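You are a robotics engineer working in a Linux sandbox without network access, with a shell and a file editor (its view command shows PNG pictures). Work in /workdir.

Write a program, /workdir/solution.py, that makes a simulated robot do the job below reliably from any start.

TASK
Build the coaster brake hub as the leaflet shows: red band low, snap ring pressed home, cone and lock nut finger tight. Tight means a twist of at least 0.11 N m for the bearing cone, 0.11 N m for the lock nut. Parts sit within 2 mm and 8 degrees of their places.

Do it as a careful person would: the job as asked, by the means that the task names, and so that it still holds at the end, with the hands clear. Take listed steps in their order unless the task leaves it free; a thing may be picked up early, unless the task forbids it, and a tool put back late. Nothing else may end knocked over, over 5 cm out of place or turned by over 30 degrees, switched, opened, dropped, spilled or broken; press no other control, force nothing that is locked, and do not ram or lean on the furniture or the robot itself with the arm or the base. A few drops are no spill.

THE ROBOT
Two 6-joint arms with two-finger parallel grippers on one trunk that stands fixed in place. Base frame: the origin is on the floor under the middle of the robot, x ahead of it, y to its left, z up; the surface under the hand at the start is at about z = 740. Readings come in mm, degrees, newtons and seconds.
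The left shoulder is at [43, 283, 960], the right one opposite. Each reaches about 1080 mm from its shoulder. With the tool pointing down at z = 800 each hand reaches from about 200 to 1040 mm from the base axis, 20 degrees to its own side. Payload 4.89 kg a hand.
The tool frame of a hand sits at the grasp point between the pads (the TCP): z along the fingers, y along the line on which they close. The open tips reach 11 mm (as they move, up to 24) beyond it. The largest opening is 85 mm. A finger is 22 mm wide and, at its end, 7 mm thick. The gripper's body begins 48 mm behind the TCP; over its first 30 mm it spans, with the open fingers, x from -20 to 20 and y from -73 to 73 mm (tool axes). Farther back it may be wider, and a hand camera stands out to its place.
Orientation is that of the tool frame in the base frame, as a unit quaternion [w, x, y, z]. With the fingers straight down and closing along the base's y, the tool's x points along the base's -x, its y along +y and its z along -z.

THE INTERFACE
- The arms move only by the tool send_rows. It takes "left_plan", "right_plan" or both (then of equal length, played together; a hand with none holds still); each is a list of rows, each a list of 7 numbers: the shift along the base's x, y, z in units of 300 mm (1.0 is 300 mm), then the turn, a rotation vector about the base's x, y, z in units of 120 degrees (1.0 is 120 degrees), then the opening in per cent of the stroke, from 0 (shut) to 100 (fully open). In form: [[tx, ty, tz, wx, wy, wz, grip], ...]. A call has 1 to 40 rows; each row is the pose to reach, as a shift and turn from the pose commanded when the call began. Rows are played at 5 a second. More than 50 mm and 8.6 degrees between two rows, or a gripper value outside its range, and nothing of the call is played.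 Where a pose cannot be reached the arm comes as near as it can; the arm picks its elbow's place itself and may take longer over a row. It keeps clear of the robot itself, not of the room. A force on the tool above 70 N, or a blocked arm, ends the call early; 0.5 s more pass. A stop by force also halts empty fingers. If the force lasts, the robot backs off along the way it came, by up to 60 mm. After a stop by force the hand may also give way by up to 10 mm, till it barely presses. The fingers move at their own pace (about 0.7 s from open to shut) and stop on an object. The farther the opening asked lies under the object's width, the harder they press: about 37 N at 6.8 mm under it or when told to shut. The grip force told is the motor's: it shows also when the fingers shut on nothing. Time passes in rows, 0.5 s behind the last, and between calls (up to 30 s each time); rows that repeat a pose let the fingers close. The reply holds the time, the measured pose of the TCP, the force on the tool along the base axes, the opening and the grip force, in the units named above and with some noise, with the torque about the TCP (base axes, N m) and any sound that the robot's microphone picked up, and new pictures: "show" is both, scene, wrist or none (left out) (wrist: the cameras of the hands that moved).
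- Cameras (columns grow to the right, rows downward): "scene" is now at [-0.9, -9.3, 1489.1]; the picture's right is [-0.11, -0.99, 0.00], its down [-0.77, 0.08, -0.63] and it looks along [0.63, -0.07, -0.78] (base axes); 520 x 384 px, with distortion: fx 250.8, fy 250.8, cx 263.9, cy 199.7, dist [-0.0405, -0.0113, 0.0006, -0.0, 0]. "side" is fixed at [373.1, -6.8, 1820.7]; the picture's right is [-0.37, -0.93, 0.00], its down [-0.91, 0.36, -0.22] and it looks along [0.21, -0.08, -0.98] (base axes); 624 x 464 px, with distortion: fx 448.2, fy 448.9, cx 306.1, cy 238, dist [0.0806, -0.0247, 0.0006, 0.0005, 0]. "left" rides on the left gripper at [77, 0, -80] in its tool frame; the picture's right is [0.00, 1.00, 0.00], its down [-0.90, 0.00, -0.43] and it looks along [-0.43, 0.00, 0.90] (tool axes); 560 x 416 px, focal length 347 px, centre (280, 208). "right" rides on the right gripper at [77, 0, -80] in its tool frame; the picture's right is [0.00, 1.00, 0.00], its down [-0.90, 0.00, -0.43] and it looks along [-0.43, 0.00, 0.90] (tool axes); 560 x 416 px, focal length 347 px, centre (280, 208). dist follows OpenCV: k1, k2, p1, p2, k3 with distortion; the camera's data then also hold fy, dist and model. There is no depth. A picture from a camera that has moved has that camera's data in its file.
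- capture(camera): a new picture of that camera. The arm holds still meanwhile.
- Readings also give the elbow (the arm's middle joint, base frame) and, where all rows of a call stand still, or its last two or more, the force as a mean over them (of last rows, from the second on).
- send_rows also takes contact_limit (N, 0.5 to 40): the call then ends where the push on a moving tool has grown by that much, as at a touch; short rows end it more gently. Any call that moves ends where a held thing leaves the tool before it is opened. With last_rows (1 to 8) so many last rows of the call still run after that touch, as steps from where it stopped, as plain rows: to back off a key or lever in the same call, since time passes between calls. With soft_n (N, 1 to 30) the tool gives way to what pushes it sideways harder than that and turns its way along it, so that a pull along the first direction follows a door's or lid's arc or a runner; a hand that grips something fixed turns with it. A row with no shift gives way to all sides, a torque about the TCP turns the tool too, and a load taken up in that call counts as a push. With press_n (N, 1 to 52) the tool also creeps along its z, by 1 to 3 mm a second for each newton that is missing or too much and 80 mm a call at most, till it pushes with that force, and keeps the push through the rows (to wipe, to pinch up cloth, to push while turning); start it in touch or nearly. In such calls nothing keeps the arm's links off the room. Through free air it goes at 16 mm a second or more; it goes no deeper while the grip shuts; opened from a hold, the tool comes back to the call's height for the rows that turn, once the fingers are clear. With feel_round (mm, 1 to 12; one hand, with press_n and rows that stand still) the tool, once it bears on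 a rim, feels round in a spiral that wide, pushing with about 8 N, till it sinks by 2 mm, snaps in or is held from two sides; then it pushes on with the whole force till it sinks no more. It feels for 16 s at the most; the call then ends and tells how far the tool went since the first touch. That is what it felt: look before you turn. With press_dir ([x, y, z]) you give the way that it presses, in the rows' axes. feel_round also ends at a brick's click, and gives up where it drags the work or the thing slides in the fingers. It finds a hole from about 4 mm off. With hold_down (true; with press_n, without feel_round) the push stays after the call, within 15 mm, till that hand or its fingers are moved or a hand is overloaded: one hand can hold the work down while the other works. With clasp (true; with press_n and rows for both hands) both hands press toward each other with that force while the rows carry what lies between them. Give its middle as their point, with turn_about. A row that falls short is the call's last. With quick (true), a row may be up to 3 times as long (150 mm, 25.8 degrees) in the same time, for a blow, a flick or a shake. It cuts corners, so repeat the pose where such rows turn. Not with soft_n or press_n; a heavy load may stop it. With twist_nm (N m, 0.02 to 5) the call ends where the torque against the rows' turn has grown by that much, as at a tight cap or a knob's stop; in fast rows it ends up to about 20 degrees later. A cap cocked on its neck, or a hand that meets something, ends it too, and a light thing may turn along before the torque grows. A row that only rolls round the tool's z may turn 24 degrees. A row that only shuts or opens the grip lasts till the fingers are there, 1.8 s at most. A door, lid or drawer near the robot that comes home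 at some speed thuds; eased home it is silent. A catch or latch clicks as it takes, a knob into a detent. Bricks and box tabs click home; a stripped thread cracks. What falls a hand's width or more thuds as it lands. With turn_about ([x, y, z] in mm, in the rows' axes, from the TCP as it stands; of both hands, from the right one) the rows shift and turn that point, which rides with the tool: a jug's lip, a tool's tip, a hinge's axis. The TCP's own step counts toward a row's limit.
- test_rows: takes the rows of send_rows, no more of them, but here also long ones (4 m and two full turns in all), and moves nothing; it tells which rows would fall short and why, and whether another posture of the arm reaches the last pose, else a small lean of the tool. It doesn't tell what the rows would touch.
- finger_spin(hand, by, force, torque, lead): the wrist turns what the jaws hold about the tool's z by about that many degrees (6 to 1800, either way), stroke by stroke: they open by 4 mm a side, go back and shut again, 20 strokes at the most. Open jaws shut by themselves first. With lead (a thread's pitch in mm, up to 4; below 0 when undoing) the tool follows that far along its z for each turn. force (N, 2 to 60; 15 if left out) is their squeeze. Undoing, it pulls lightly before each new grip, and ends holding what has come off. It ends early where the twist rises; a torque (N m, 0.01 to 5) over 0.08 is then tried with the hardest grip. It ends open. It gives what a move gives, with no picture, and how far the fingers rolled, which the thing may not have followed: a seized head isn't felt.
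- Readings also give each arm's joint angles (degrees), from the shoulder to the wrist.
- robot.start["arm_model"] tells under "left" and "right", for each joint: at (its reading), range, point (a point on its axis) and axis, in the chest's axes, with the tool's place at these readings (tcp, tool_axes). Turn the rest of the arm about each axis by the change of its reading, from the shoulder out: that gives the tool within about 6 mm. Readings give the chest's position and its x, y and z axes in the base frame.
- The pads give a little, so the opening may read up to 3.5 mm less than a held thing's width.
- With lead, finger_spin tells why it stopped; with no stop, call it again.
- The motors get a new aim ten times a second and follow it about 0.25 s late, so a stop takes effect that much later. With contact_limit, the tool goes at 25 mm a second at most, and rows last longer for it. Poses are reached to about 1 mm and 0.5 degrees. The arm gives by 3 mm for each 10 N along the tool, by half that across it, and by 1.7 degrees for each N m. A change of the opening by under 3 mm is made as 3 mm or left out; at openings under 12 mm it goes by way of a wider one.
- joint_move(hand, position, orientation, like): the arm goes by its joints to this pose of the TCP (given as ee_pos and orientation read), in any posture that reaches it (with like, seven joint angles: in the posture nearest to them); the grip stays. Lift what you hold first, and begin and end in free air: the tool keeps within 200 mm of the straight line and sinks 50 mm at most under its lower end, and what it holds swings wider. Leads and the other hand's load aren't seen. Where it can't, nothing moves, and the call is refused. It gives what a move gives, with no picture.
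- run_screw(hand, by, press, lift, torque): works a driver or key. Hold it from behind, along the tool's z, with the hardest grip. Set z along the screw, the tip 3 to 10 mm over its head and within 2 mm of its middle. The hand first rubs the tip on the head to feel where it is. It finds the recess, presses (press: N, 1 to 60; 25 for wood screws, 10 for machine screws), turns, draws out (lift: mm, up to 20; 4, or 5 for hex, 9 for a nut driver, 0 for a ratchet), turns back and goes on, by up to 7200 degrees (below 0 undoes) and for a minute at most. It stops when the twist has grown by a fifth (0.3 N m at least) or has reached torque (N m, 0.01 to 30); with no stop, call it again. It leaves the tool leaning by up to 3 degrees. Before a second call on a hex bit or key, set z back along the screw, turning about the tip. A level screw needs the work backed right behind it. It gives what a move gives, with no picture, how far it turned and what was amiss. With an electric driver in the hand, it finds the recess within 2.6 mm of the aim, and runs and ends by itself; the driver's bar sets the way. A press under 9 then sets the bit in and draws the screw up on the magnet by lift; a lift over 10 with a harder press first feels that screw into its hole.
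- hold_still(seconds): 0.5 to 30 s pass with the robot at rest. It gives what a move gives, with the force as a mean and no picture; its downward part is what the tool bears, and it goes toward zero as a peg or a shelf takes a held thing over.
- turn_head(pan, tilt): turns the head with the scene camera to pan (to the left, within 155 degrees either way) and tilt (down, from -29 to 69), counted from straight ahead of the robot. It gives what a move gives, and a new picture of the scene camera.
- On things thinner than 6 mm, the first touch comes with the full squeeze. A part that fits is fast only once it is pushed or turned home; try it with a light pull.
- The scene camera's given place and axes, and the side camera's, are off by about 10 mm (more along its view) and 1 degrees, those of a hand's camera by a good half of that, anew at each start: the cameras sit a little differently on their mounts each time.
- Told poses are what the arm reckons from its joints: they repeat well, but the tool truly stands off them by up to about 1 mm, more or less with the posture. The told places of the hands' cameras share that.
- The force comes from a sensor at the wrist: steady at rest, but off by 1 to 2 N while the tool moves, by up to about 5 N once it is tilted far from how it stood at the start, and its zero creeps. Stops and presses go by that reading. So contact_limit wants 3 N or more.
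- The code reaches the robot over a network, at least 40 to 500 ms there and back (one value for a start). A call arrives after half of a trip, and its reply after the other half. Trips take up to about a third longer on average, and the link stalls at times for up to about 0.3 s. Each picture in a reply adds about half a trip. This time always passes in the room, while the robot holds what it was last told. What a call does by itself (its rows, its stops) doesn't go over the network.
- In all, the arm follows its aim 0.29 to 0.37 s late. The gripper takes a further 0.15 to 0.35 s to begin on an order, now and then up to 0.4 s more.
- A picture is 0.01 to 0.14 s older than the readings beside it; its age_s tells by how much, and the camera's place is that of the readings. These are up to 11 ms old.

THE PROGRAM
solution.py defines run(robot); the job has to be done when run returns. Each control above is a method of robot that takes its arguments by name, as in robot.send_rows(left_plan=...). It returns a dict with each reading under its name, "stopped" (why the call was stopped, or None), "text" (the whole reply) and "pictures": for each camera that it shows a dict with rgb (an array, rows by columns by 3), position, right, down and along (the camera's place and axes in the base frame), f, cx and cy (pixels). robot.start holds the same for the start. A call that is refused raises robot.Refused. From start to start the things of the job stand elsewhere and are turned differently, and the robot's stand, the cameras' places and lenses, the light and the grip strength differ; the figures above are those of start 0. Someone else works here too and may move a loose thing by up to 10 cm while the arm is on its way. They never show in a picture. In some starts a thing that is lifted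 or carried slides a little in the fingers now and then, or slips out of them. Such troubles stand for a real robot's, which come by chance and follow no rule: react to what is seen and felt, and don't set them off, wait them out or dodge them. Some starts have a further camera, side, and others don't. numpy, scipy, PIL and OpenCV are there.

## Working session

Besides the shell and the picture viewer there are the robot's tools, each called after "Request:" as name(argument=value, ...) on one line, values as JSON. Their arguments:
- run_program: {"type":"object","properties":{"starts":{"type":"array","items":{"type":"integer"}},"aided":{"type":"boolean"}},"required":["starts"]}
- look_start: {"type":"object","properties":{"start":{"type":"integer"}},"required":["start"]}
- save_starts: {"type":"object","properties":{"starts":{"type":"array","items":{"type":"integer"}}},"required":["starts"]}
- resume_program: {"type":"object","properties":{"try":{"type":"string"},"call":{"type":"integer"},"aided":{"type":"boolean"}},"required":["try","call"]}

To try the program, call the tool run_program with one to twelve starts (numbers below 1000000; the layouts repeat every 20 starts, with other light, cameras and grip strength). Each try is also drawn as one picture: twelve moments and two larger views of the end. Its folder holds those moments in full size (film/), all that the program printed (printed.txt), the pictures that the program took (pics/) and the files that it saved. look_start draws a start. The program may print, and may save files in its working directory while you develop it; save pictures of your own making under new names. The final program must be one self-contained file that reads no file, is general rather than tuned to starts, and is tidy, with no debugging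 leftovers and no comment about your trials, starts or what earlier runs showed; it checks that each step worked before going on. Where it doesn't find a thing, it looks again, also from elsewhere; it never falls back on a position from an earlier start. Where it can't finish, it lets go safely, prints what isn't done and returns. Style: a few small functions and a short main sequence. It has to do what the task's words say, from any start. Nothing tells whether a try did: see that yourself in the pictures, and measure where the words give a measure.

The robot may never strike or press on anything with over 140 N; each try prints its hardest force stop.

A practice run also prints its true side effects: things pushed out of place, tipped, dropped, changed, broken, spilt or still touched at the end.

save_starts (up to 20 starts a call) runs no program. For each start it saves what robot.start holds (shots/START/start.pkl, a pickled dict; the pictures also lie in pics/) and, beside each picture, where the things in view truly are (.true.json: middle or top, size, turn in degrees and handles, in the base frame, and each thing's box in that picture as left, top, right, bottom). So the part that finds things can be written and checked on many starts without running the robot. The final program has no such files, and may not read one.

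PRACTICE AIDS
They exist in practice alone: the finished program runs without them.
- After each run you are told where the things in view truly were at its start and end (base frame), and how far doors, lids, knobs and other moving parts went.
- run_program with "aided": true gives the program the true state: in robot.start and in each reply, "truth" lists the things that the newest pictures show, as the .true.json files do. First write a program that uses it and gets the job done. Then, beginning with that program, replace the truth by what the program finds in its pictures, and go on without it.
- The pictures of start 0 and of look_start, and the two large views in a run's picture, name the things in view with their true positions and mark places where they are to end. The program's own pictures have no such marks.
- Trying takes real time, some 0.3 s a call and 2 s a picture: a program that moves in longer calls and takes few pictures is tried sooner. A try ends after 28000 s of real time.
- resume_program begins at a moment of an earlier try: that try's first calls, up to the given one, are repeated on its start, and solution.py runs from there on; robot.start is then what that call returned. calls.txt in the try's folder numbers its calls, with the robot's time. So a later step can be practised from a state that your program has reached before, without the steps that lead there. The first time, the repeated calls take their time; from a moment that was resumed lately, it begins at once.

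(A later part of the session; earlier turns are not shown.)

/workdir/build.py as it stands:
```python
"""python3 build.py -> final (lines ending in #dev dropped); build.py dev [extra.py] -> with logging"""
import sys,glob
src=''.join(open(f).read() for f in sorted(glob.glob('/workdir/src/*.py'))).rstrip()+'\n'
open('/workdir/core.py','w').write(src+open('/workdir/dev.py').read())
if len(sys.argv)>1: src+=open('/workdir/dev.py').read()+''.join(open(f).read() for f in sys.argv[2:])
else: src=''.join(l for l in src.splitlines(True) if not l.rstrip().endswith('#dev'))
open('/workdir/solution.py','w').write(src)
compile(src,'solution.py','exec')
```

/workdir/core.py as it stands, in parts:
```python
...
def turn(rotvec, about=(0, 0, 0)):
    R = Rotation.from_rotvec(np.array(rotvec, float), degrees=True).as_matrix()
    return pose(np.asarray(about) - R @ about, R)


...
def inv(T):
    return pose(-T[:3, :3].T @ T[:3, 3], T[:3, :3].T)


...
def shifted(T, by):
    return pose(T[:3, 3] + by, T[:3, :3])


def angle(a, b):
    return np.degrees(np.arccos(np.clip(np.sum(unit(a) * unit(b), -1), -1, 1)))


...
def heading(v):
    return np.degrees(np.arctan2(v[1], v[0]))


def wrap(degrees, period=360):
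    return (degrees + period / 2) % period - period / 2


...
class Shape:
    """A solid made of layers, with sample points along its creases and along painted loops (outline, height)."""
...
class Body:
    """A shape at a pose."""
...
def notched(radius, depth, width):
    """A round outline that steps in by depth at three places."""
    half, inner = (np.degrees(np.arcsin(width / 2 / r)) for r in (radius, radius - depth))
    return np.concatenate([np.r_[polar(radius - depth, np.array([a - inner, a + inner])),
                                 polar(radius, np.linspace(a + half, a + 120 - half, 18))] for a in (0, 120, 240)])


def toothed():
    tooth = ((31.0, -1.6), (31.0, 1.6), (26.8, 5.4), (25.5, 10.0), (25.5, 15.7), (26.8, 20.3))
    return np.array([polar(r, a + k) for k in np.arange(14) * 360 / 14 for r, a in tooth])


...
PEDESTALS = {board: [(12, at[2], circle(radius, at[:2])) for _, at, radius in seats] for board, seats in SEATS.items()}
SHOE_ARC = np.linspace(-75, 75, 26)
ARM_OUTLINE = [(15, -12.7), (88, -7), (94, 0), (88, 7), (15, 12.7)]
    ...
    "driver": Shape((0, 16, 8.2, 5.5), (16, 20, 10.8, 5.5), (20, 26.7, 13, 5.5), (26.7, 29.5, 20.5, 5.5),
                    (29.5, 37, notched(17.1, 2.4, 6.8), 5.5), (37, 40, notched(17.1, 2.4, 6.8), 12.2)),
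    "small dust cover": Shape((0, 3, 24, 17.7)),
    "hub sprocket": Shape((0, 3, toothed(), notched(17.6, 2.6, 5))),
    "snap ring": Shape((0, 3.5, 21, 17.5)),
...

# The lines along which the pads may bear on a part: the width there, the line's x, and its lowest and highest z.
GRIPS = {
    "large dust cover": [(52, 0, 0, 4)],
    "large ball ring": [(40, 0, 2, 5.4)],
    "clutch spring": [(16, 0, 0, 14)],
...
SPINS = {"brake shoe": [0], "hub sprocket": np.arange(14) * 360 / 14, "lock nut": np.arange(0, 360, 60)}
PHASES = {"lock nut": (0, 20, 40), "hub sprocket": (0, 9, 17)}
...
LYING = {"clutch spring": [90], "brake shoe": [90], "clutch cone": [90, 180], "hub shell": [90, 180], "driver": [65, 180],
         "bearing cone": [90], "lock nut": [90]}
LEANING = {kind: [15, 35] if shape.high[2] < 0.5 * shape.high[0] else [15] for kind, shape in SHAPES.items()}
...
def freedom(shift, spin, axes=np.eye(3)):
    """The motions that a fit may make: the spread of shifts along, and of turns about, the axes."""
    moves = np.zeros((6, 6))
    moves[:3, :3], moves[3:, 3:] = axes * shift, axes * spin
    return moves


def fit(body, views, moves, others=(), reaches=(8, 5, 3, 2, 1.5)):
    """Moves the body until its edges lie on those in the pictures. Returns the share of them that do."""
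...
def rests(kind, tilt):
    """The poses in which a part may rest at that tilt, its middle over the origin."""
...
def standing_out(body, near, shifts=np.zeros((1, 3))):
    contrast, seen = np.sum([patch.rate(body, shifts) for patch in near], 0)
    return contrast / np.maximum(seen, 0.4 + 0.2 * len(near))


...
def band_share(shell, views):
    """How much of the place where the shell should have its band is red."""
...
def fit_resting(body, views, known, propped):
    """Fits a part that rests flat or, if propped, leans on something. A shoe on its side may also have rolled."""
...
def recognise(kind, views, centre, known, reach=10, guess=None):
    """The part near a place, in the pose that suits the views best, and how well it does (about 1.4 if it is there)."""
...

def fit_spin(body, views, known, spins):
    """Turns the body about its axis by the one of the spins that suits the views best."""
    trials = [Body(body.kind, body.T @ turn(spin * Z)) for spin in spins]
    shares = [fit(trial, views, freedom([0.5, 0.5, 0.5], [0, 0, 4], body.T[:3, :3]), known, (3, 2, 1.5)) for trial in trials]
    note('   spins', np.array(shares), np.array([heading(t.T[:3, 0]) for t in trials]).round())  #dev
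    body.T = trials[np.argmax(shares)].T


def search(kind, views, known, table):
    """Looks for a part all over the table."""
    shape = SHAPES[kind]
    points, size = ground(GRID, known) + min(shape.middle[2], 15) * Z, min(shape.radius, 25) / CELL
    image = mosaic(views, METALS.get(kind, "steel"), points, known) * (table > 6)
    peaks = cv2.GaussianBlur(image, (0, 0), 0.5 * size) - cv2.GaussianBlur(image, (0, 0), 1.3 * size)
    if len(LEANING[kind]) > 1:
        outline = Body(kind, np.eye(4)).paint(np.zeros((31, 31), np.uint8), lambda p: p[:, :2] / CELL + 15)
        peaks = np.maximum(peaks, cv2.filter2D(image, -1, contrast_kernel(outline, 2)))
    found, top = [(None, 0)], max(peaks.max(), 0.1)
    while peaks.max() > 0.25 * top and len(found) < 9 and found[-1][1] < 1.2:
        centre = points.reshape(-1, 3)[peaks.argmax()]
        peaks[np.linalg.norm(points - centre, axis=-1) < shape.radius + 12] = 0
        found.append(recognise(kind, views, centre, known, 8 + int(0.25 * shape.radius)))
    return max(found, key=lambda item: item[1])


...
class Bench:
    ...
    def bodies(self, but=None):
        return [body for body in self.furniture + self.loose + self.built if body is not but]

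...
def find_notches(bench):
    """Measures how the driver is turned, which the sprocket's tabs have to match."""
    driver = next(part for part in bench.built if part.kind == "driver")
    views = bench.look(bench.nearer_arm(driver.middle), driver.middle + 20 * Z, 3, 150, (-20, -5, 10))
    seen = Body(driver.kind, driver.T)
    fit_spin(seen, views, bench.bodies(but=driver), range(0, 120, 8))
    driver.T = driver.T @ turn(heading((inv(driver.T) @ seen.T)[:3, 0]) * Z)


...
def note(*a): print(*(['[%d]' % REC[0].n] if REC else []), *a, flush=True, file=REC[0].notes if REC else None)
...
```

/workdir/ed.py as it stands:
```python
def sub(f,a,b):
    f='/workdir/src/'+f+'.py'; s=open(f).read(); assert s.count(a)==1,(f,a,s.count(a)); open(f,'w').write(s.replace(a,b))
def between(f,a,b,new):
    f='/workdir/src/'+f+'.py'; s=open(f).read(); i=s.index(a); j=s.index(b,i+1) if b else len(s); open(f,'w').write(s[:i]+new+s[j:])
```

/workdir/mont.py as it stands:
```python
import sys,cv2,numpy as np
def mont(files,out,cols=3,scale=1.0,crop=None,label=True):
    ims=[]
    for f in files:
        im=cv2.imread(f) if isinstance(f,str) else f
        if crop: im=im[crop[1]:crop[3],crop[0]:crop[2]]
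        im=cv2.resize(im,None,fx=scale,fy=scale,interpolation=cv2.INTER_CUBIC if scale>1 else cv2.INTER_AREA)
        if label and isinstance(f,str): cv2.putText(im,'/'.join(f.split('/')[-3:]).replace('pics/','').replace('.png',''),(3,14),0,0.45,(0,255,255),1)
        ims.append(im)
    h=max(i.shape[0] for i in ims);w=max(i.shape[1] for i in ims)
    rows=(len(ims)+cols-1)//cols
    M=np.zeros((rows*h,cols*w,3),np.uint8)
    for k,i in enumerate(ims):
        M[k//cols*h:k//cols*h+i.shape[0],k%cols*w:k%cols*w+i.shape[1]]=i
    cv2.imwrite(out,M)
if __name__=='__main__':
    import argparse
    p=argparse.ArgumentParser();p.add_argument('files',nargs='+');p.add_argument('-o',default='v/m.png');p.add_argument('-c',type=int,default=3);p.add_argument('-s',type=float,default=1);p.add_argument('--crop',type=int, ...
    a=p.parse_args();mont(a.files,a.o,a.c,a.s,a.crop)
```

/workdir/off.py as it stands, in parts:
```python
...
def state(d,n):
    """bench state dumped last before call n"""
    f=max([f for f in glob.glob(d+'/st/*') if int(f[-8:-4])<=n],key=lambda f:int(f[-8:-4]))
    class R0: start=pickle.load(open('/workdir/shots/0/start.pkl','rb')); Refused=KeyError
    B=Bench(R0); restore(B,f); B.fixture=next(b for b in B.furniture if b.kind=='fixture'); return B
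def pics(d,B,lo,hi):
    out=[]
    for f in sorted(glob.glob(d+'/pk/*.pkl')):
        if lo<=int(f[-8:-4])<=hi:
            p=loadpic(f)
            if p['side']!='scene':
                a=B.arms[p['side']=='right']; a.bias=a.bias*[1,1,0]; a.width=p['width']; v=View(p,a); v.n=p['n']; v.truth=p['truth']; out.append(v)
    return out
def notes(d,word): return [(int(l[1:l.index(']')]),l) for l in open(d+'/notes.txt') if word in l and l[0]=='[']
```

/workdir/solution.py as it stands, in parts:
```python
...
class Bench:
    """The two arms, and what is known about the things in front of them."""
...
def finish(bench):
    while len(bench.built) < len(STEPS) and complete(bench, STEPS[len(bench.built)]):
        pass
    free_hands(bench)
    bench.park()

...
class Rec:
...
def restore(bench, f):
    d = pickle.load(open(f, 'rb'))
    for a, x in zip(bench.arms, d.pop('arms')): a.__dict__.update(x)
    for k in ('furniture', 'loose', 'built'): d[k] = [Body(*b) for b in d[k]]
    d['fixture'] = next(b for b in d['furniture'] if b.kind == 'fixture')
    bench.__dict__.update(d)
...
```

```bash
cd /workdir && tail -n 3 runs/029_start4/calls.txt | cut -c1-150; sed -n 120,124p runs/028_start4/calls.txt | cut -c1-150; cat > res.sh <<'E'
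# res.sh RUN CALL : build solution.py that goes on from the dumped state of that call
f=$(ls /workdir/runs/$1/st/*_$(printf %04d $2).pkl | tail -1)
cat > /workdir/exp/res.py <<X
def run(robot):
    robot = Rec(robot); robot.n = $2
    bench = Bench(robot); restore(bench, '$f')
    finish(bench)
X
cd /workdir && python3 build.py dev exp/res.py && echo $f
E
bash res.sh 028_start4 122
```

```text
139 285.1 s send_rows
140 287.2 s send_rows
141 289.5 s send_rows
120 249.2 s send_rows
121 249.2 s capture
122 251.2 s capture
123 256.3 s send_rows
124 259.5 s send_rows
/workdir/runs/028_start4/st/02_0122.pkl
```

Request:
resume_program(try="028_start4", call=122, aided=true)

```text
start 4: the program ran to its end; ended at 1515 s after 512 calls; force stops 0; side effects: none; picture: runs/031_start4/film.png
truly, at the start (base frame, mm): large dust cover middle [601.0, 174.0, 764.0], turned -64.0 degrees; large ball ring middle [562.0, 255.0, 765.0], turned -64.0 degrees; clutch spring middle [611.0, -343.0, 748.0], turned 0.0 degrees; brake shoe middle [441.0, -204.0, 753.0], turned -85.0 degrees; brake shoe middle [650.0, -166.0, 765.0], turned 69.0 degrees; clutch cone middle [610.0, -46.0, 755.0], turned -95.0 degrees; hub shell middle [738.0, -188.0, 776.0], turned -35.0 degrees; large ball ring middle [717.0, 325.0, 765.0], turned -64.0 degrees; driver middle [451.0, -85.0, 760.0], turned 74.0 degrees; small dust cover middle [605.0, 371.0, 763.0], turned -64.0 degrees; hub sprocket middle [687.0, 216.0, 765.0], turned -64.0 degrees; small ball ring middle [643.0, 294.0, 764.0], turned -64.0 degrees; snap ring middle [524.0, 331.0, 764.0], turned -64.0 degrees; bearing cone middle [580.0, -437.0, 745.0], turned 93.0 degrees; lock nut middle [504.0, -278.0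, 762.0], turned -89.0 degrees; hub parts board middle [590.0, -212.0, 754.0], turned -89.0 degrees
truly, at the end (base frame, mm): large dust cover middle [550.0, -11.0, 776.0], turned -121.0 degrees; large ball ring middle [551.0, -10.0, 781.0], turned -165.0 degrees; clutch spring middle [550.0, -10.0, 803.0], turned -97.0 degrees; brake shoe middle [559.0, -10.0, 798.0], turned -89.0 degrees; brake shoe middle [541.0, -11.0, 798.0], turned 92.0 degrees; clutch cone middle [550.0, -10.0, 819.0], turned -5.0 degrees; hub shell middle [551.0, -10.0, 813.0], turned -7.0 degrees; large ball ring middle [551.0, -11.0, 847.0], turned -90.0 degrees; driver middle [550.0, -11.0, 844.0], turned 85.0 degrees; small dust cover middle [551.0, -11.0, 855.0], turned -116.0 degrees; hub sprocket middle [551.0, -11.0, 858.0], turned -34.0 degrees; small ball ring middle [551.0, -11.0, 863.0], turned -134.0 degrees; snap ring middle [550.0, -11.0, 861.0], turned -74.0 degrees; bearing cone middle [550.0, -10.0, 872.0], turned 140.0 degrees; lock nut middle [550.0, -10.0, 882.0], turned -92.0 degrees
```

```bash
cd /workdir && grep -v '  seat \|wiggle\|settle' runs/031_start4/notes.txt | grep -A200 'STEP 7' | cut -c1-200
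```

```text
[330] STEP 7 large ball ring t=642
[335]   inspect 1.53 [718.23 324.48 765.  ] [0.12 1.25 0.  ] tilt 0.0 yaw -65 ['1.12/4', '1.01/13', '0.97/14', '0.95/0']
[335]   plan left pitch 0 side 7.5 held [-7.5  -0.   24.95] yaws -5 -30 tilts 0 0 [551.34 -10.93 846.5 ]
[338]   hover 0.47 [1.   0.75] [ 0.65 -0.28  0.  ]
[340]    sink  -0.8 [-0.5 -0.2  0.1]
[341]    sink  0.5 [-0.2 -0.1  0.5]
[342]   grip 39.6 [-0.28 -0.17  0.25] [ 0.02 -0.14  0.49]
[345]   in hand 0.57 (slid 0.59) [ 1.07  0.03 -0.02] [ 0.06 -0.15  0.  ] width 39.6  [(array([-1.32,  1.24, -0.46]), 0)]
[347]    sink  -0.2 [-0.1  0.2  0.1]
[349]    sink  the force on the tool changed 1.7 [-0.1  0.1  0.4]
[356]    sink  0.2 [0.1 0.1 0.1]
[360]    sink  the force on the tool changed 3.0 [0.1 0.1 0.9]
[360]    top 0.5
[363] STEP 8 driver t=715
[369]   inspect 1.51 [452.13 -85.59 760.  ] [-0.24 -0.43  0.  ] tilt 0.0 yaw 4 ['1.47/0', '1.21/7', '1.09/1', '1.05/17']
[369]   plan right pitch 0 side 0 held [ 0.    0.   53.78] yaws 19 30 tilts 0 0 [551.34 -10.93 823.5 ]
[372]   hover 0.55 [1.   0.86] [0.33 0.17 0.  ]
[374]    sink  -0.4 [1.4 0.3 0.9]
[375]    sink  0.4 [1.2 0.8 1.1]
[376]   grip 34.0 [-0.48 -0.33  0.22] [0.86 0.69 1.1 ]
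[379]   in hand 0.55 (slid 0.60) [ 0.86 -0.17  0.01] [ 0.02  0.01 -0.  ] width 34.0  [(array([-1.25,  0.77,  1.19]), 1)]
[381]    sink  0.8 [0.6 0.3 1.9]
[389]   seated 0.69 [0.69 0.59 0.58] [ 0.29 -0.56 -0.56] [-0.51 -0.04  1.94] [([550.0, -11.0, 844.0], 85.0, 0, [823.0, 864.0])]
[389]     through 0.28 [1.78 0.68]
[389] STEP 9 small dust cover t=768
[394]   inspect 1.76 [607.04 370.15 763.5 ] [0.28 1.05 0.  ] tilt 0.0 yaw -67 ['1.06/0', '1.06/1', '1.02/1', '1.01/2']
[394]   plan left pitch 0 side 4 held [-4.   0.  19.3] yaws 23 -30 tilts 0 0 [551.34 -10.93 853.  ]
[397]   hover 0.43 [1.   0.79] [-0.04  0.44  0.  ]
[399]    sink  -0.6 [ 0.1 -0.1  0.2]
[400]    sink  0.4 [0.3 0.  0.3]
[401]   grip 48.9 [ 0.21 -0.62  0.2 ] [0.15 0.01 0.42]
[404]   in hand 0.45 (slid 0.46) [ 1.37 -0.1   0.03] [-0.13  0.06  0.01] width 48.9  [(array([-1.14,  0.04, -1.14]), 0)]
[407]    sink  -0.3 [0.3 0.4 0.1]
[408]    sink  2.5 [-4.8  1.8  4.8]
[416]   seated 0.58 [0.58 0.51 0.31] [ 1.06 -0.85  0.39] [-0.04 -0.24  0.24] [([551.0, -11.0, 855.0], -116.0, 0, [853.0, 856.0])]
[416]     through 0.15 [0.38 0.2 ]
[416] STEP 10 hub sprocket t=818
[423]    spins [0.56 0.56 0.56 0.57 0.57 0.58 0.6  0.59 0.63 0.69 0.62 0.59 0.59 0.58 0.58] [ 15.  22.  29.  38.  46.  54.  62.  69.  80.  86.  94. 104. 110. 120. 127.]
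[428]   inspect 1.70 [688.38 214.86 765.5 ] [0.41 0.89 0.  ] tilt 0.0 yaw -64 ['1.09/0', '1.00/0', '0.97/0', '0.96/0']
[428]    spins [0.62 0.57 0.57 0.57 0.58 0.59 0.57 0.57 0.57 0.59 0.58 0.57 0.58 0.57] [ -64.  -38.  -12.   13.   39.   65.   90.  116.  142.  168. -167. -141. -115.  -90.]
[428]   plan left pitch 0 side 0 held [ 0.    0.   16.55] yaws -12 17 tilts 0 0 [551.34 -10.93 856.3 ]
[431]   hover 0.61 [1.   0.79] [0.25 0.06 0.  ]
[433]    sink  -0.3 [0.  0.5 0. ]
[434]    sink  0.3 [ 0.1  0.2 -0.2]
[435]   grip 62.0 [-0.07 -0.42  0.12] [-0.27  0.22  1.28]
[438]   in hand 0.55 (slid 0.56) [ 1.55 -0.02 -0.02] [ 0.21 -0.13  0.05] width 62.0  [(array([-0.35,  0.58, -1.44]), 1)]
[442]    sink  -0.1 [ 0.1  0.2 -0.3]
[443]    sink  1.7 [-0.3  0.5  3.4]
[451]   seated 0.49 [0.49 0.49 0.48 0.4  0.35] [ 0.64 -0.02  0.53] [0.02 0.04 0.28] [([551.0, -10.0, 858.0], -34.0, 0, [856.0, 859.0])]
[451]     through 0.10 [0.48 0.36]
[451] STEP 11 snap ring t=882
[456]   inspect 1.43 [525.45 329.84 763.75] [-0.41  0.18  0.  ] tilt 0.0 yaw -64 ['0.94/14', '0.92/12', '0.91/14', '0.91/31']
[456]   plan left pitch 0 side 0 held [ 0.    0.   21.76] yaws -19 -30 tilts 0 0 [551.34 -10.93 861.8 ]
[459]   hover 0.53 [1.   0.65] [0.61 0.25 0.  ]
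[461]    sink  -0.3 [-0.1  0.1 -0.1]
[462]    sink  0.3 [0.2 0.7 0. ]
[463]   grip 42.0 [ 0.26 -0.26  0.14] [0.05 0.48 0.13]
[466]   in hand 0.38 (slid 0.48) [-0.48 -0.35 -0.01] [-0.02  0.   -0.  ] width 42.0  [(array([-1.56,  0.99, -0.42]), 0)]
[468]    sink  0.2 [-0.1  0.3  0.2]
[470]    sink the force on the tool changed  2.9 [0.  0.3 1. ]
[477]    sink  0.3 [-0.1  0.4 -0.1]
[482]    sink  the force on the tool changed 3.9 [0.2 0.3 0.9]
[482]    top 1.4
[483]    press 15 [-0.31 -0.16  0.71] [-2.78  1.99 14.12] 37.7 False
[484]    press 30 [-0.21 -0.26  0.11] [-5.9   4.4  28.23] 35.1 True
[487] STEP 12 small ball ring t=958
[492]   inspect 1.43 [644.5  293.37 764.5 ] [0.48 0.7  0.  ] tilt 0.0 yaw -64 ['0.94/15', '0.91/32', '0.91/35', '0.85/35']
[492]   plan left pitch 0 side 4 held [-4.   -0.   25.18] yaws 41 -30 tilts 0 0 [551.34 -10.93 863.4 ]
[495]   hover 0.49 [1.   0.64] [0.08 0.46 0.  ]
[497]    sink  0.1 [-0.1  0.4  0.4]
[498]    sink  -0.2 [-0.4  0.3  0.3]
[499]   grip 22.8 [ 0.06 -0.19 -0.38] [-0.17  0.41  0.1 ]
[502]   in hand 0.47 (slid 0.48) [ 0.31  0.07 -0.  ] [-0.02 -0.09  0.  ] width 22.8  [(array([-2.16,  1.08, -1.04]), 0)]
[504]    sink  0.2 [ 0.   0.6 -0.1]
[505]    sink  0.9 [-0.3  0.4  2.8]
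[510]    sink  0.9 [0.1 0.4 0.4]
[512]    sink  the force on the tool changed 2.8 [0.1 0.3 0.3]
[512]    top 0.3
[515] STEP 13 bearing cone t=1017
[521]   inspect 1.58 [ 581.35 -438.14  745.5 ] [-0.15 -0.28  0.  ] tilt 0.0 yaw 0 ['1.54/0', '1.33/3', '1.25/4', '1.23/4']
[521]   plan right pitch 0 side 0 held [ 0.    0.   28.12] yaws -15 30 tilts 0 0 [551.34 -10.93 872.  ]
[524]   hover 0.75 [1.   0.85] [-0.3   0.03  0.  ]
[526]    sink  -0.0 [1.3 1.1 1.4]
[527]    sink  -0.0 [1.6 0.3 1.6]
[528]   grip 24.8 [-0.56 -0.44 -0.22] [1.48 0.18 1.44]
[531]   in hand 0.64 (slid 0.66) [0.91 0.15 0.01] [-0.02 -0.07 -0.  ] width 24.8  [(array([-0.56,  0.55,  0.88]), 0)]
[534]    sink  the force on the tool changed 25.0 [1.9 0.1 1.7]
[540]    sink  the force on the tool changed -0.4 [1.9 1.2 0.8]
[546]    sink  -0.3 [1.8 1.  2.4]
[547]    spin [-0.85  0.18 -2.12] 37.7 None ['fingers rolled: 900.0']
[550]    sink  -0.6 [ 2.1 -0.2  1.4]
[553]    spin [-1.25  0.28 -0.82] 36.8 the twist at the wrist rose to the torque asked for ['fingers rolled: 531.0']
[556]    sink  0.3 [ 1.8 -0.5  1.1]
[559]    spin [0.65 0.38 0.28] 37.7 the twist at the wrist rose to the torque asked for ['fingers rolled: 1.0']
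[563]    sink  -0.1 [1.2 0.1 1.1]
[570]    sink : the force on the tool change 2.1 [ 1.6 -0.5  1.6]
[570]    top -0.4
[573] STEP 14 lock nut t=1238
[578]   inspect 1.46 [ 504.4  -278.58  762.  ] [0.15 0.14 0.  ] tilt 0.0 yaw -87 ['1.41/13', '1.31/13', '1.31/11', '1.11/0']
[578]   plan right pitch 0 side -4 held [ 4.   -0.   27.37] yaws 33 30 tilts 0 0 [551.34 -10.93 885.  ]
[581]   hover 0.36 [1.   0.61] [-0.29 -0.14  0.  ]
[583]    sink  -0.3 [ 1.2 -0.1  1.2]
[584]    sink  0.6 [1.8 0.8 1.7]
[585]   grip 22.0 [0.11 0.26 0.43] [1.96 0.78 1.71]
[588]   in hand 0.34 (slid 0.34) [ 0.08 -0.05  0.  ] [ 0.01 -0.03  0.  ] width 22.0  [(array([-1.27,  0.32,  0.56]), 0)]
[592]    sink  -0.5 [-0.6 -0.1  1.2]
[598]    sink  0.3 [1.8 0.6 1.8]
[600]    spin [-1.25  0.48 -1.57] 32.8 None ['fingers rolled: 900.0']
[603]    sink  0.6 [1.9 0.  1.2]
[605]    spin [-1.25 -0.22 -1.17] 33.6 None ['fingers rolled: 900.0']
[608]    sink  -0.6 [2.1 0.4 1.5]
[609]    spin [-1.45 -0.02 -0.47] 33.2 the twist at the wrist rose to the torque asked for ['fingers rolled: 364.0']
[612]    sink  0.2 [ 1.2 -0.1  1.1]
[617]    spin [-0.15 -0.02  0.63] 29.3 the twist at the wrist rose to the torque asked for ['fingers rolled: 1.0']
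[621]    sink  0.3 [1.6 0.4 1.4]
[625]    sink : the force on the tool change 2.0 [1.9 0.6 1.9]
[625]    top -0.5
```

View /workdir/runs/031_start4/film.png

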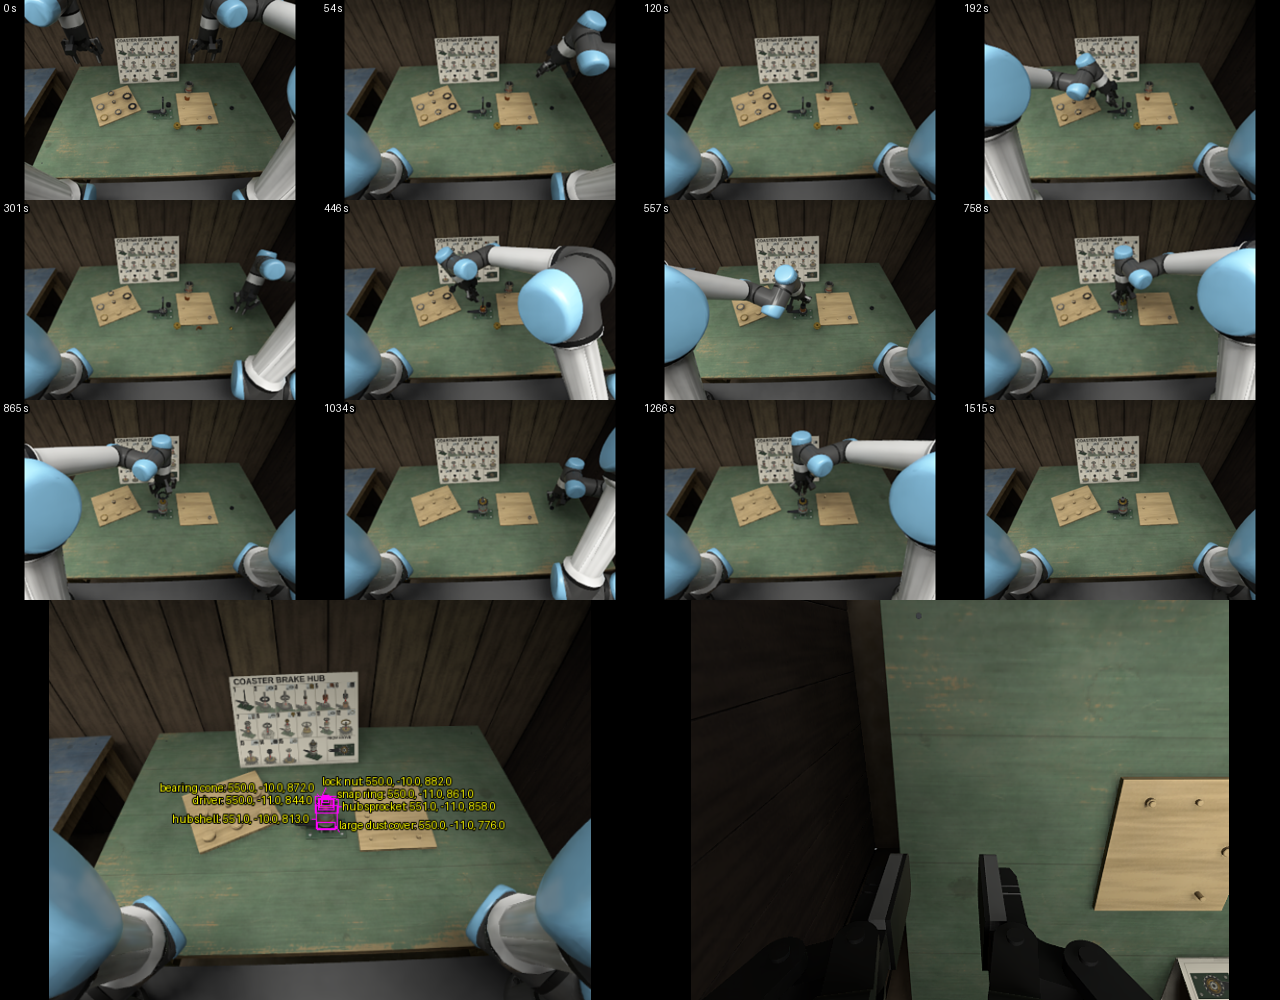

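```bash
cd /workdir && for d in runs/024_start* runs/023_start*; do [ -f $d/notes.txt ] && grep -A9 'STEP 14' $d/notes.txt | grep 'grip\|inspect' | cut -c1-90| head -2 ; done; grep -v '  seat \|wiggle\|settle\|sink' runs/031_start4/notes.txt | grep -B200 'STEP 7' | cut -c1-180
```

```text
[741]   inspect 1.45 [ 495.5  -514.17  762.13] [ 0.91 -0.76  0.13] tilt 7.9 yaw 127 ['1.45
[747]   grip 18.9 [-0.03 -0.88  0.45] [-0.1  -0.46 -0.26]
[616]   inspect 1.45 [ 535.48 -453.21  762.03] [ 1.1  -0.64  0.03] tilt 10.3 yaw -139 ['1.
[622]   grip 19.2 [ 0.19  0.61 -0.12] [-0.41  0.22 -0.03]
[561]   inspect 1.50 [ 571.87 -381.06  761.38] [ 0.85 -0.56 -0.62] tilt 10.1 yaw 173 ['1.5
[567]   grip 18.9 [0.11 0.1  0.82] [0.66 0.08 0.47]
[837]   inspect 1.37 [ 556.16 -418.84  762.64] [ 1.05 -0.2   0.64] tilt 11.4 yaw -178 ['1.
[843]   grip 19.2 [0.48 0.2  0.72] [-0.29 -1.04  1.67]
[122] STEP 2 clutch spring t=251
[127]   inspect 1.14 [ 612.31 -344.7   747.48] [ 0.26 -1.19  0.  ] tilt 90.0 yaw 94 ['1.09/89', '1.02/89', '1.00/89', '0.97/89']
[127]   plan right pitch -42 side -4 held [-4.36  0.   32.26] yaws 94 -30 tilts 48 42 [ 435.02 -387.01  740.  ]
[130]   hover 0.57 [1.   0.53] [-0.88  0.21  0.  ]
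[134]   grip 15.5 [ 0.32 -0.    0.1 ] [3.09 0.11 0.23]
[137]   in hand 0.65 (slid 0.71) [-0.37 -0.31 -0.33] [0.04 0.02 0.03] width 15.5  [(array([-0.41,  0.58, -0.6 ]), 1)]
[147]   inspect 1.45 [ 436.94 -386.7   747.  ] [1.94 0.3  0.  ] tilt 0.0 yaw -30 ['1.41/0', '0.98/9', '0.97/7', '0.96/9']
[147]   plan right pitch -28 side 7.5 held [-10.79  -0.    28.15] yaws -15 30 tilts 28 28 [551.34 -10.93 796.  ]
[150]   hover 0.71 [1.   0.64] [-0.14  0.19  0.  ]
[154]   grip 16.0 [ 1.1  -0.7   0.28] [ 2.1   0.32 -0.25]
[159]   in hand 0.76 (slid 0.76) [ 0.39 -0.01  0.21] [ 0.03 -0.05  0.02] width 16.0  [(array([-1.63,  0.08,  1.19]), 0)]
[170]   seated 0.67 [0.67 0.55 0.35] [0.51 0.17 0.23] [-0.01 -0.38 -0.2 ] [([551.0, -10.0, 803.0], -89.0, 0, [796.0, 810.0])]
[170]     through 0.41 [2.   0.41]
[170] STEP 3 brake shoe t=351
[174]   inspect 1.59 [ 651.34 -166.36  765.  ] [-0.34 -0.2   0.  ] tilt 0.0 yaw 160 ['1.56/0', '1.55/0', '1.43/0', '1.16/0']
[174]   plan right pitch 14 side 7.5 held [-7.69  0.   38.87] yaws -20 0 tilts 14 14 [551.34 -10.93 785.  ]
[177]   hover 0.64 [1.   0.87] [-0.26  0.46  0.  ]
[181]   grip 31.6 [-1.02 -0.29  0.04] [-0.34 -0.5   1.12]
[184]   in hand 0.67 (slid 0.68) [ 0.81  0.03 -0.18] [-0.12 -0.14  0.03] width 31.6  [(array([-1.08,  0.56,  0.68]), 0)]
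[189]    in True [-0.45  0.2   1.83] [-0.5 -1.1  0.4]
[198]   seated 0.61 [0.61 0.57 0.35] [ 0.34 -0.34 -0.24] [ 0.44 -0.09  0.03] [([541.0, -10.0, 798.0], 90.0, 0, [785.0, 811.0])]
[198]     through 0.06 [2.  0.8]
[198] STEP 4 brake shoe t=398
[202]   inspect 1.49 [ 442.45 -205.01  753.  ] [-0.34  0.06  0.  ] tilt 0.0 yaw 6 ['1.47/0', '1.45/0', '1.40/0', '1.04/0']
[202]   plan right pitch -14 side -4 held [ 5.03  0.   35.64] yaws 6 0 tilts 14 14 [551.34 -10.93 785.  ]
[205]   hover 0.65 [1.   0.62] [ 0.03 -0.23  0.  ]
[209]   grip 31.6 [ 0.13 -0.3  -0.16] [ 1.65 -0.1   0.27]
[212]   in hand 0.62 (slid 0.65) [ 0.42 -0.02  0.12] [-0.05 -0.06 -0.01] width 31.6  [(array([-0.79,  0.42,  0.5 ]), 0)]
[217]    in False [-1.52  0.12  1.7 ] [ 2.3 -0.3  0.5]
[226]   seated 0.60 [0.6  0.51 0.34] [-0.57  0.48 -0.34] [ 0.5  -0.89  0.92] [([559.0, -10.0, 798.0], -89.0, 0, [785.0, 811.0]), ([541.0, -10.0, 798.0], 90.0, 0, [785.0, 811.0])]
[226]     through 0.18 [1.96 0.6 ]
[226] STEP 5 clutch cone t=446
[230]   inspect 1.59 [611.29 -46.65 755.25] [0.1  0.13 0.  ] tilt 90.0 yaw -5 ['1.55/89', '1.44/88', '1.36/89', '1.05/89']
[230]   plan right pitch 42 side 4 held [ 5.7   0.   30.85] yaws -5 60 tilts 48 42 [708.  42. 740.]
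[233]   hover 0.72 [1.   0.74] [-0.01 -0.23  0.  ]
[237]   grip 30.4 [ 0.22 -0.64  0.25] [ 3.35 -1.54 -0.63]
[240]   in hand 0.33 (slid 0.73) [ 0.31 -0.06  1.32] [ 0.01  0.01 -0.01] width 30.4 SLID [(array([-1.3 , -0.24,  0.53]), 0)]
[250]   inspect 1.50 [709.16  40.62 752.  ] [ 1.16 -1.38  0.  ] tilt 0.0 yaw -119 ['1.46/0', '1.16/3', '1.12/4', '1.09/179']
[250]   plan left pitch -28 side 0 held [-6.81 -0.   32.88] yaws 16 -30 tilts 28 28 [551.34 -10.93 807.  ]
[253]   hover 0.49 [1.   0.76] [-0.2   0.07  0.  ]
[257]   grip 30.8 [0.21 0.4  0.47] [ 0.02 -0.65  0.24]
[260]   in hand 0.55 (slid 0.59) [ 0.44 -0.13  0.24] [0.01 0.05 0.01] width 30.8  [(array([-0.88,  1.27, -1.18]), 1)]
[286]   seated 0.61 [0.61 0.54 0.25] [-0.02 -1.3  -0.05] [-0.15 -0.71  0.25] [([550.0, -11.0, 819.0], -32.0, 0, [807.0, 831.0])]
[286]     through 0.11 [0.68 0.64]
[286] STEP 6 hub shell t=557
[286]   pinch right 1.6904497713345505 6
[295]   pinched 31.2 [-2.32 -1.87  0.25]
[301]   inspect 1.35 [ 739.23 -189.11  776.68] [-0.39 -0.2   0.89] tilt 4.4 yaw 43 ['1.21/4', '1.18/0', '1.13/179', '1.00/8']
[301]   plan right pitch 0 side 0 held [ 0.    0.   82.97] yaws -0 30 tilts 4 0 [551.34 -10.93 778.5 ]
[304]   hover 0.62 [1.   0.87] [0.12 0.19 0.  ]
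[308]   grip 46.8 [ 0.06 -0.23 -0.12] [0.85 0.23 0.91]
[311]   in hand 0.43 (slid 0.58) [-1.71  0.38  0.04] [-0.01  0.31  0.  ] width 46.3  [(array([ 0.42,  0.85, -0.62]), 1)]
[330]   seated 0.72 [0.72 0.64 0.63] [ 1.28  0.09 -0.61] [-0.   -0.25  0.23] [([551.0, -10.0, 813.0], -7.0, 0, [778.0, 848.0])]
[330]     through 0.19 [0.74 0.63]
[330] STEP 7 large ball ring t=642
```

```bash
cd /workdir && python3 - <<'E'
from ed import *
between('e_find',"    guesses = []\n    for tilt in (0, *LEANING","def shining_through",'''    guesses = []
    for tilt in (0, *LEANING[kind], *LYING.get(kind, ())):
        scores = [(standing_out(Body(kind, shifted(T, base)), near, places - base), T) for T in rests(kind, tilt)]
        for score, T in sorted(scores, key=lambda item: -item[0].max())[:3]:
            guesses.append((score.max(), shifted(T, places[score.argmax()]), tilt in LEANING[kind], 0))
    least, found = max(score for score, *_ in guesses) - 0.2, []
    if guess is not None:
        on_pedestal = guess[2, 2] > 0.999 and guess[2, 3] > base[2] + 4
        guesses += [(1, guess @ turn(spin * Z), False, 0.04 + 0.1 * on_pedestal) for spin in PHASES.get(kind, [0])] + [(1, guess, True, 0.04)]
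    for score, T, propped, bonus in guesses:
        if score > least:
            body = Body(kind, T)
            merit = fit_resting(body, views, known, propped) + standing_out(body, near)[0] + bonus
            merit += 0.3 * band_share(body, views) if kind == "hub shell" else 0
            tilt = angle(body.T[:3, 2], Z)
            found.append((body, merit - 0.14 * propped - 0.3 * (propped and tilt < 3) + 0.04 * (tilt < 1)))
    found.sort(key=lambda item: -item[1]); found[0][0].alts = found  #dev
    return max(found, key=lambda item: item[1])


''')
E
python3 build.py dev; cat t21.py; cat > t23.py <<'E'
from off import *
import sys
# nut inspection and sprocket / driver spin margins
for d in sys.argv[1:]:
    d='runs/'+d
    for word,kind in (('STEP 14','lock nut'),('STEP 10','hub sprocket')):
        st=notes(d,word)
        if not st: continue
        n0=st[0][0]; n1=[n for n,l in notes(d,' inspect') if n>n0]
        if not n1: continue
        B=state(d,n0); V=pics(d,B,n0,n1[0]); p=[q for q in B.loose if q.kind==kind]
        if not p: continue
        p=p[0]
        if kind=='lock nut':
            f,m=recognise(kind,V[-2:],p.middle,B.bodies(p),guess=p.T)
            print(d,'nut',[(round(m,2),int(angle(b.T[:3,2],Z)),int(heading(b.T[:3,0]))%60) for b,m in f.alts[:5]],[t['yaw']%60 for t in V[-1].truth if t['name']==kind])
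        else:
            dr=[q for q in B.built if q.kind=='driver'][0]
            for body,W,spins,sh in ((p,V[-2:],SPINS[kind],Shape(spacing=0.7,painted=[(notched(17.6,2.6,5),3)])),(dr,V[:3],np.arange(0,120,4),Shape(spacing=0.7,painted=[(notched(17.1,2.4,6.8),40)]))):
                b=Body(body.kind,body.T); fit(b,W,freedom([2,2,1],[0,0,5]),B.bodies(body))
                tr=[Body(b.kind,b.T@turn(s*Z),sh) for s in spins]
                shs=np.array([fit(t,W,freedom([0.3,0.3,0.3],[0,0,2]),B.bodies(body),(2,1.5)) for t in tr]); k=shs.argmax()
                ys=np.array([heading(t.T[:3,0]) for t in tr]); far=abs(wrap(ys-ys[k],120))>6
                print(d,b.kind,'best %.2f at %.0f next %.2f median %.2f'%(shs[k],ys[k]%120,shs[far].max(),np.median(shs)),[t['yaw']%120 for t in W[-1].truth if t['name']==b.kind], [l[l.index('spins'):][:95] for n,l in notes(d,'spins')][b.kind!='driver'][:0])
E
python3 t23.py 031_start4 $(cd runs; ls -d 024_*) 2>&1 | cut -c1-170
```

```text
from off import *
import sys,core
core.note=lambda *a:None
for d in sys.argv[1:]:
    out=[]
    for n,l in notes(d,'inspect'):
        B=state(d,n); kind=STEPS[len(B.built)].kind; V=pics(d,B,n-7,n)[-2:]
        at=np.array(re.findall(r'\[([^\]]*)\]',l)[1].split(),float)
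        part=min([p for p in B.loose if p.kind==kind],key=lambda p:np.linalg.norm(p.middle-at))
        if np.linalg.norm(part.middle-at)>8 or kind in ('brake shoe','driver','clutch cone'): continue
        b,m=recognise(kind,V,part.middle,B.bodies(but=part),guess=part.T)
        alt=[x for x in b.alts if angle(x[0].T[:3,2],Z)>2.5]
        out.append('%d:%.2f/%.0f(%.2f/%.0f)'%(len(B.built),m,angle(b.T[:3,2],Z),alt[0][1] if alt else 0,angle(alt[0][0].T[:3,2],Z) if alt else 0))
    print(d[-7:],' '.join(out),flush=True)
runs/031_start4 nut [(np.float64(1.62), 0, 3), (np.float64(1.61), 0, 1), (np.float64(1.41), 13, 1), (np.float64(1.36), 0, 34), (np.float64(1.31), 13, 8)] [31.0]
runs/031_start4 hub sprocket best 0.55 at 57 next 0.46 median 0.41 [56.0] 
runs/031_start4 driver best 0.71 at 86 next 0.65 median 0.51 [85.0] 
runs/024_start0 nut [(np.float64(1.65), 0, 8), (np.float64(1.64), 0, 7), (np.float64(1.38), 7, 7), (np.float64(1.35), 11, 7), (np.float64(1.33), 0, 38)] [37.0]
runs/024_start0 hub sprocket best 0.65 at 32 next 0.55 median 0.49 [32.0] 
runs/024_start0 driver best 0.66 at 47 next 0.59 median 0.49 [46.0] 
runs/024_start11 nut [(np.float64(1.76), 0, 39), (np.float64(1.74), 0, 40), (np.float64(1.42), 10, 41), (np.float64(1.38), 0, 9), (np.float64(1.36), 10, 41)] [10.0]
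runs/024_start11 hub sprocket best 0.77 at 57 next 0.65 median 0.58 [57.0] 
runs/024_start11 driver best 0.69 at 75 next 0.62 median 0.50 [74.0] 
runs/024_start12 hub sprocket best 0.77 at 35 next 0.63 median 0.57 [35.0] 
runs/024_start12 driver best 0.52 at 34 next 0.47 median 0.36 [34.0] 
runs/024_start14 nut [(np.float64(1.73), 0, 55), (np.float64(1.73), 0, 53), (np.float64(1.42), 11, 56), (np.float64(1.42), 9, 52), (np.float64(1.42), 11, 53)] [23.0]
runs/024_start14 hub sprocket best 0.57 at 2 next 0.48 median 0.43 [3.0] 
runs/024_start14 driver best 0.69 at 1 next 0.60 median 0.48 [0.0] 
runs/024_start3 hub sprocket best 0.67 at 59 next 0.57 median 0.51 [60.0] 
runs/024_start3 driver best 0.60 at 102 next 0.54 median 0.44 [101.0] 
runs/024_start7 nut [(np.float64(1.58), 0, 3), (np.float64(1.57), 0, 5), (np.float64(1.29), 11, 3), (np.float64(1.29), 0, 35), (np.float64(1.28), 7, 3)] [33.0]
runs/024_start7 hub sprocket best 0.73 at 37 next 0.61 median 0.53 [38.0] 
runs/024_start7 driver best 0.63 at 70 next 0.58 median 0.49 [68.0] 
```

```bash
cd /workdir && python3 - <<'E'
from ed import *
between('e_find','def fit_spin','def search','''def fit_spin(body, views, known, spins):
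    """Turns the driver or the sprocket about its axis by the one of the spins at which the views show its keys."""
    seen = Body(body.kind, body.T)
    fit(seen, views, freedom([2, 2, 1], [0, 0, 0]), known)
    trials = [Body(body.kind, seen.T @ turn(spin * Z), KEYS[body.kind]) for spin in spins]
    shares = [fit(trial, views, freedom([0.3, 0.3, 0.3], [0, 0, 1.5]), known, (2, 1.5)) for trial in trials]
    note('   spins', np.sort(shares)[::-1][:4], np.median(shares), heading(trials[np.argmax(shares)].T[:3, 0]))  #dev
    body.T = body.T @ turn(heading((inv(body.T) @ trials[np.argmax(shares)].T)[:3, 0]) * Z)


''')
sub('b_kit','''}


# The lines along''','''}
KEYS = {"driver": Shape(spacing=0.7, painted=[(NOTCHES, 40)]), "hub sprocket": Shape(spacing=0.7, painted=[(TABS, 3)])}

# The lines along''')
sub('b_kit','''(29.5, 37, notched(17.1, 2.4, 6.8), 5.5), (37, 40, notched(17.1, 2.4, 6.8), 12.2)),''','''(29.5, 37, NOTCHES, 5.5), (37, 40, NOTCHES, 12.2)),''')
sub('b_kit','''toothed(), notched(17.6, 2.6, 5))),''','''toothed(), TABS)),''')
sub('b_kit','''SHOE_ARC = ''','''NOTCHES, TABS = notched(17.1, 2.4, 6.8), notched(17.6, 2.6, 5)
SHOE_ARC = ''')
sub('h_job','''    seen = Body(driver.kind, driver.T)
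    fit_spin(seen, views, bench.bodies(but=driver), range(0, 120, 8))
    driver.T = driver.T @ turn(heading((inv(driver.T) @ seen.T)[:3, 0]) * Z)
''','''    fit_spin(driver, views, bench.bodies(but=driver), range(0, 120, 3))
''')
E
python3 build.py dev; cat > t24.py <<'E'
from off import *
import sys,core
for d in sys.argv[1:]:
    d='runs/'+d
    st=notes(d,'STEP 10')
    if not st: continue
    n0=st[0][0]; n1=[n for n,l in notes(d,' inspect') if n>n0]
    B=state(d,n0); V=pics(d,B,n0,n1[0]); p=[q for q in B.loose if q.kind=='hub sprocket'][0]; dr=[q for q in B.built if q.kind=='driver'][0]
    core.note=lambda *a:None
    p.T=recognise(p.kind,V[-2:],p.middle,B.bodies(p),guess=p.T)[0].T
    fit_spin(p,V[-2:],B.bodies(p),SPINS[p.kind]); fit_spin(dr,V[:3],B.bodies(dr),range(0,120,3))
    print(d,['%.1f/%s'%(heading(b.T[:3,0])%120,[t['yaw']%120 for t in W.truth if t['name']==b.kind]) for b,W in ((p,V[-1]),(dr,V[0]))])
E
python3 t24.py 031_start4 $(cd runs; ls -d 024_*) 2>&1 | cut -c1-170
```

```text
runs/031_start4 ['56.4/[56.0]', '86.5/[85.0]']
runs/024_start0 ['32.3/[32.0]', '45.0/[46.0]']
runs/024_start11 ['57.2/[57.0]', '75.1/[74.0]']
runs/024_start12 ['35.0/[35.0]', '35.4/[34.0]']
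runs/024_start14 ['2.5/[3.0]', '0.4/[0.0]']
runs/024_start3 ['59.3/[60.0]', '101.7/[101.0]']
runs/024_start7 ['37.2/[38.0]', '66.7/[68.0]']
```

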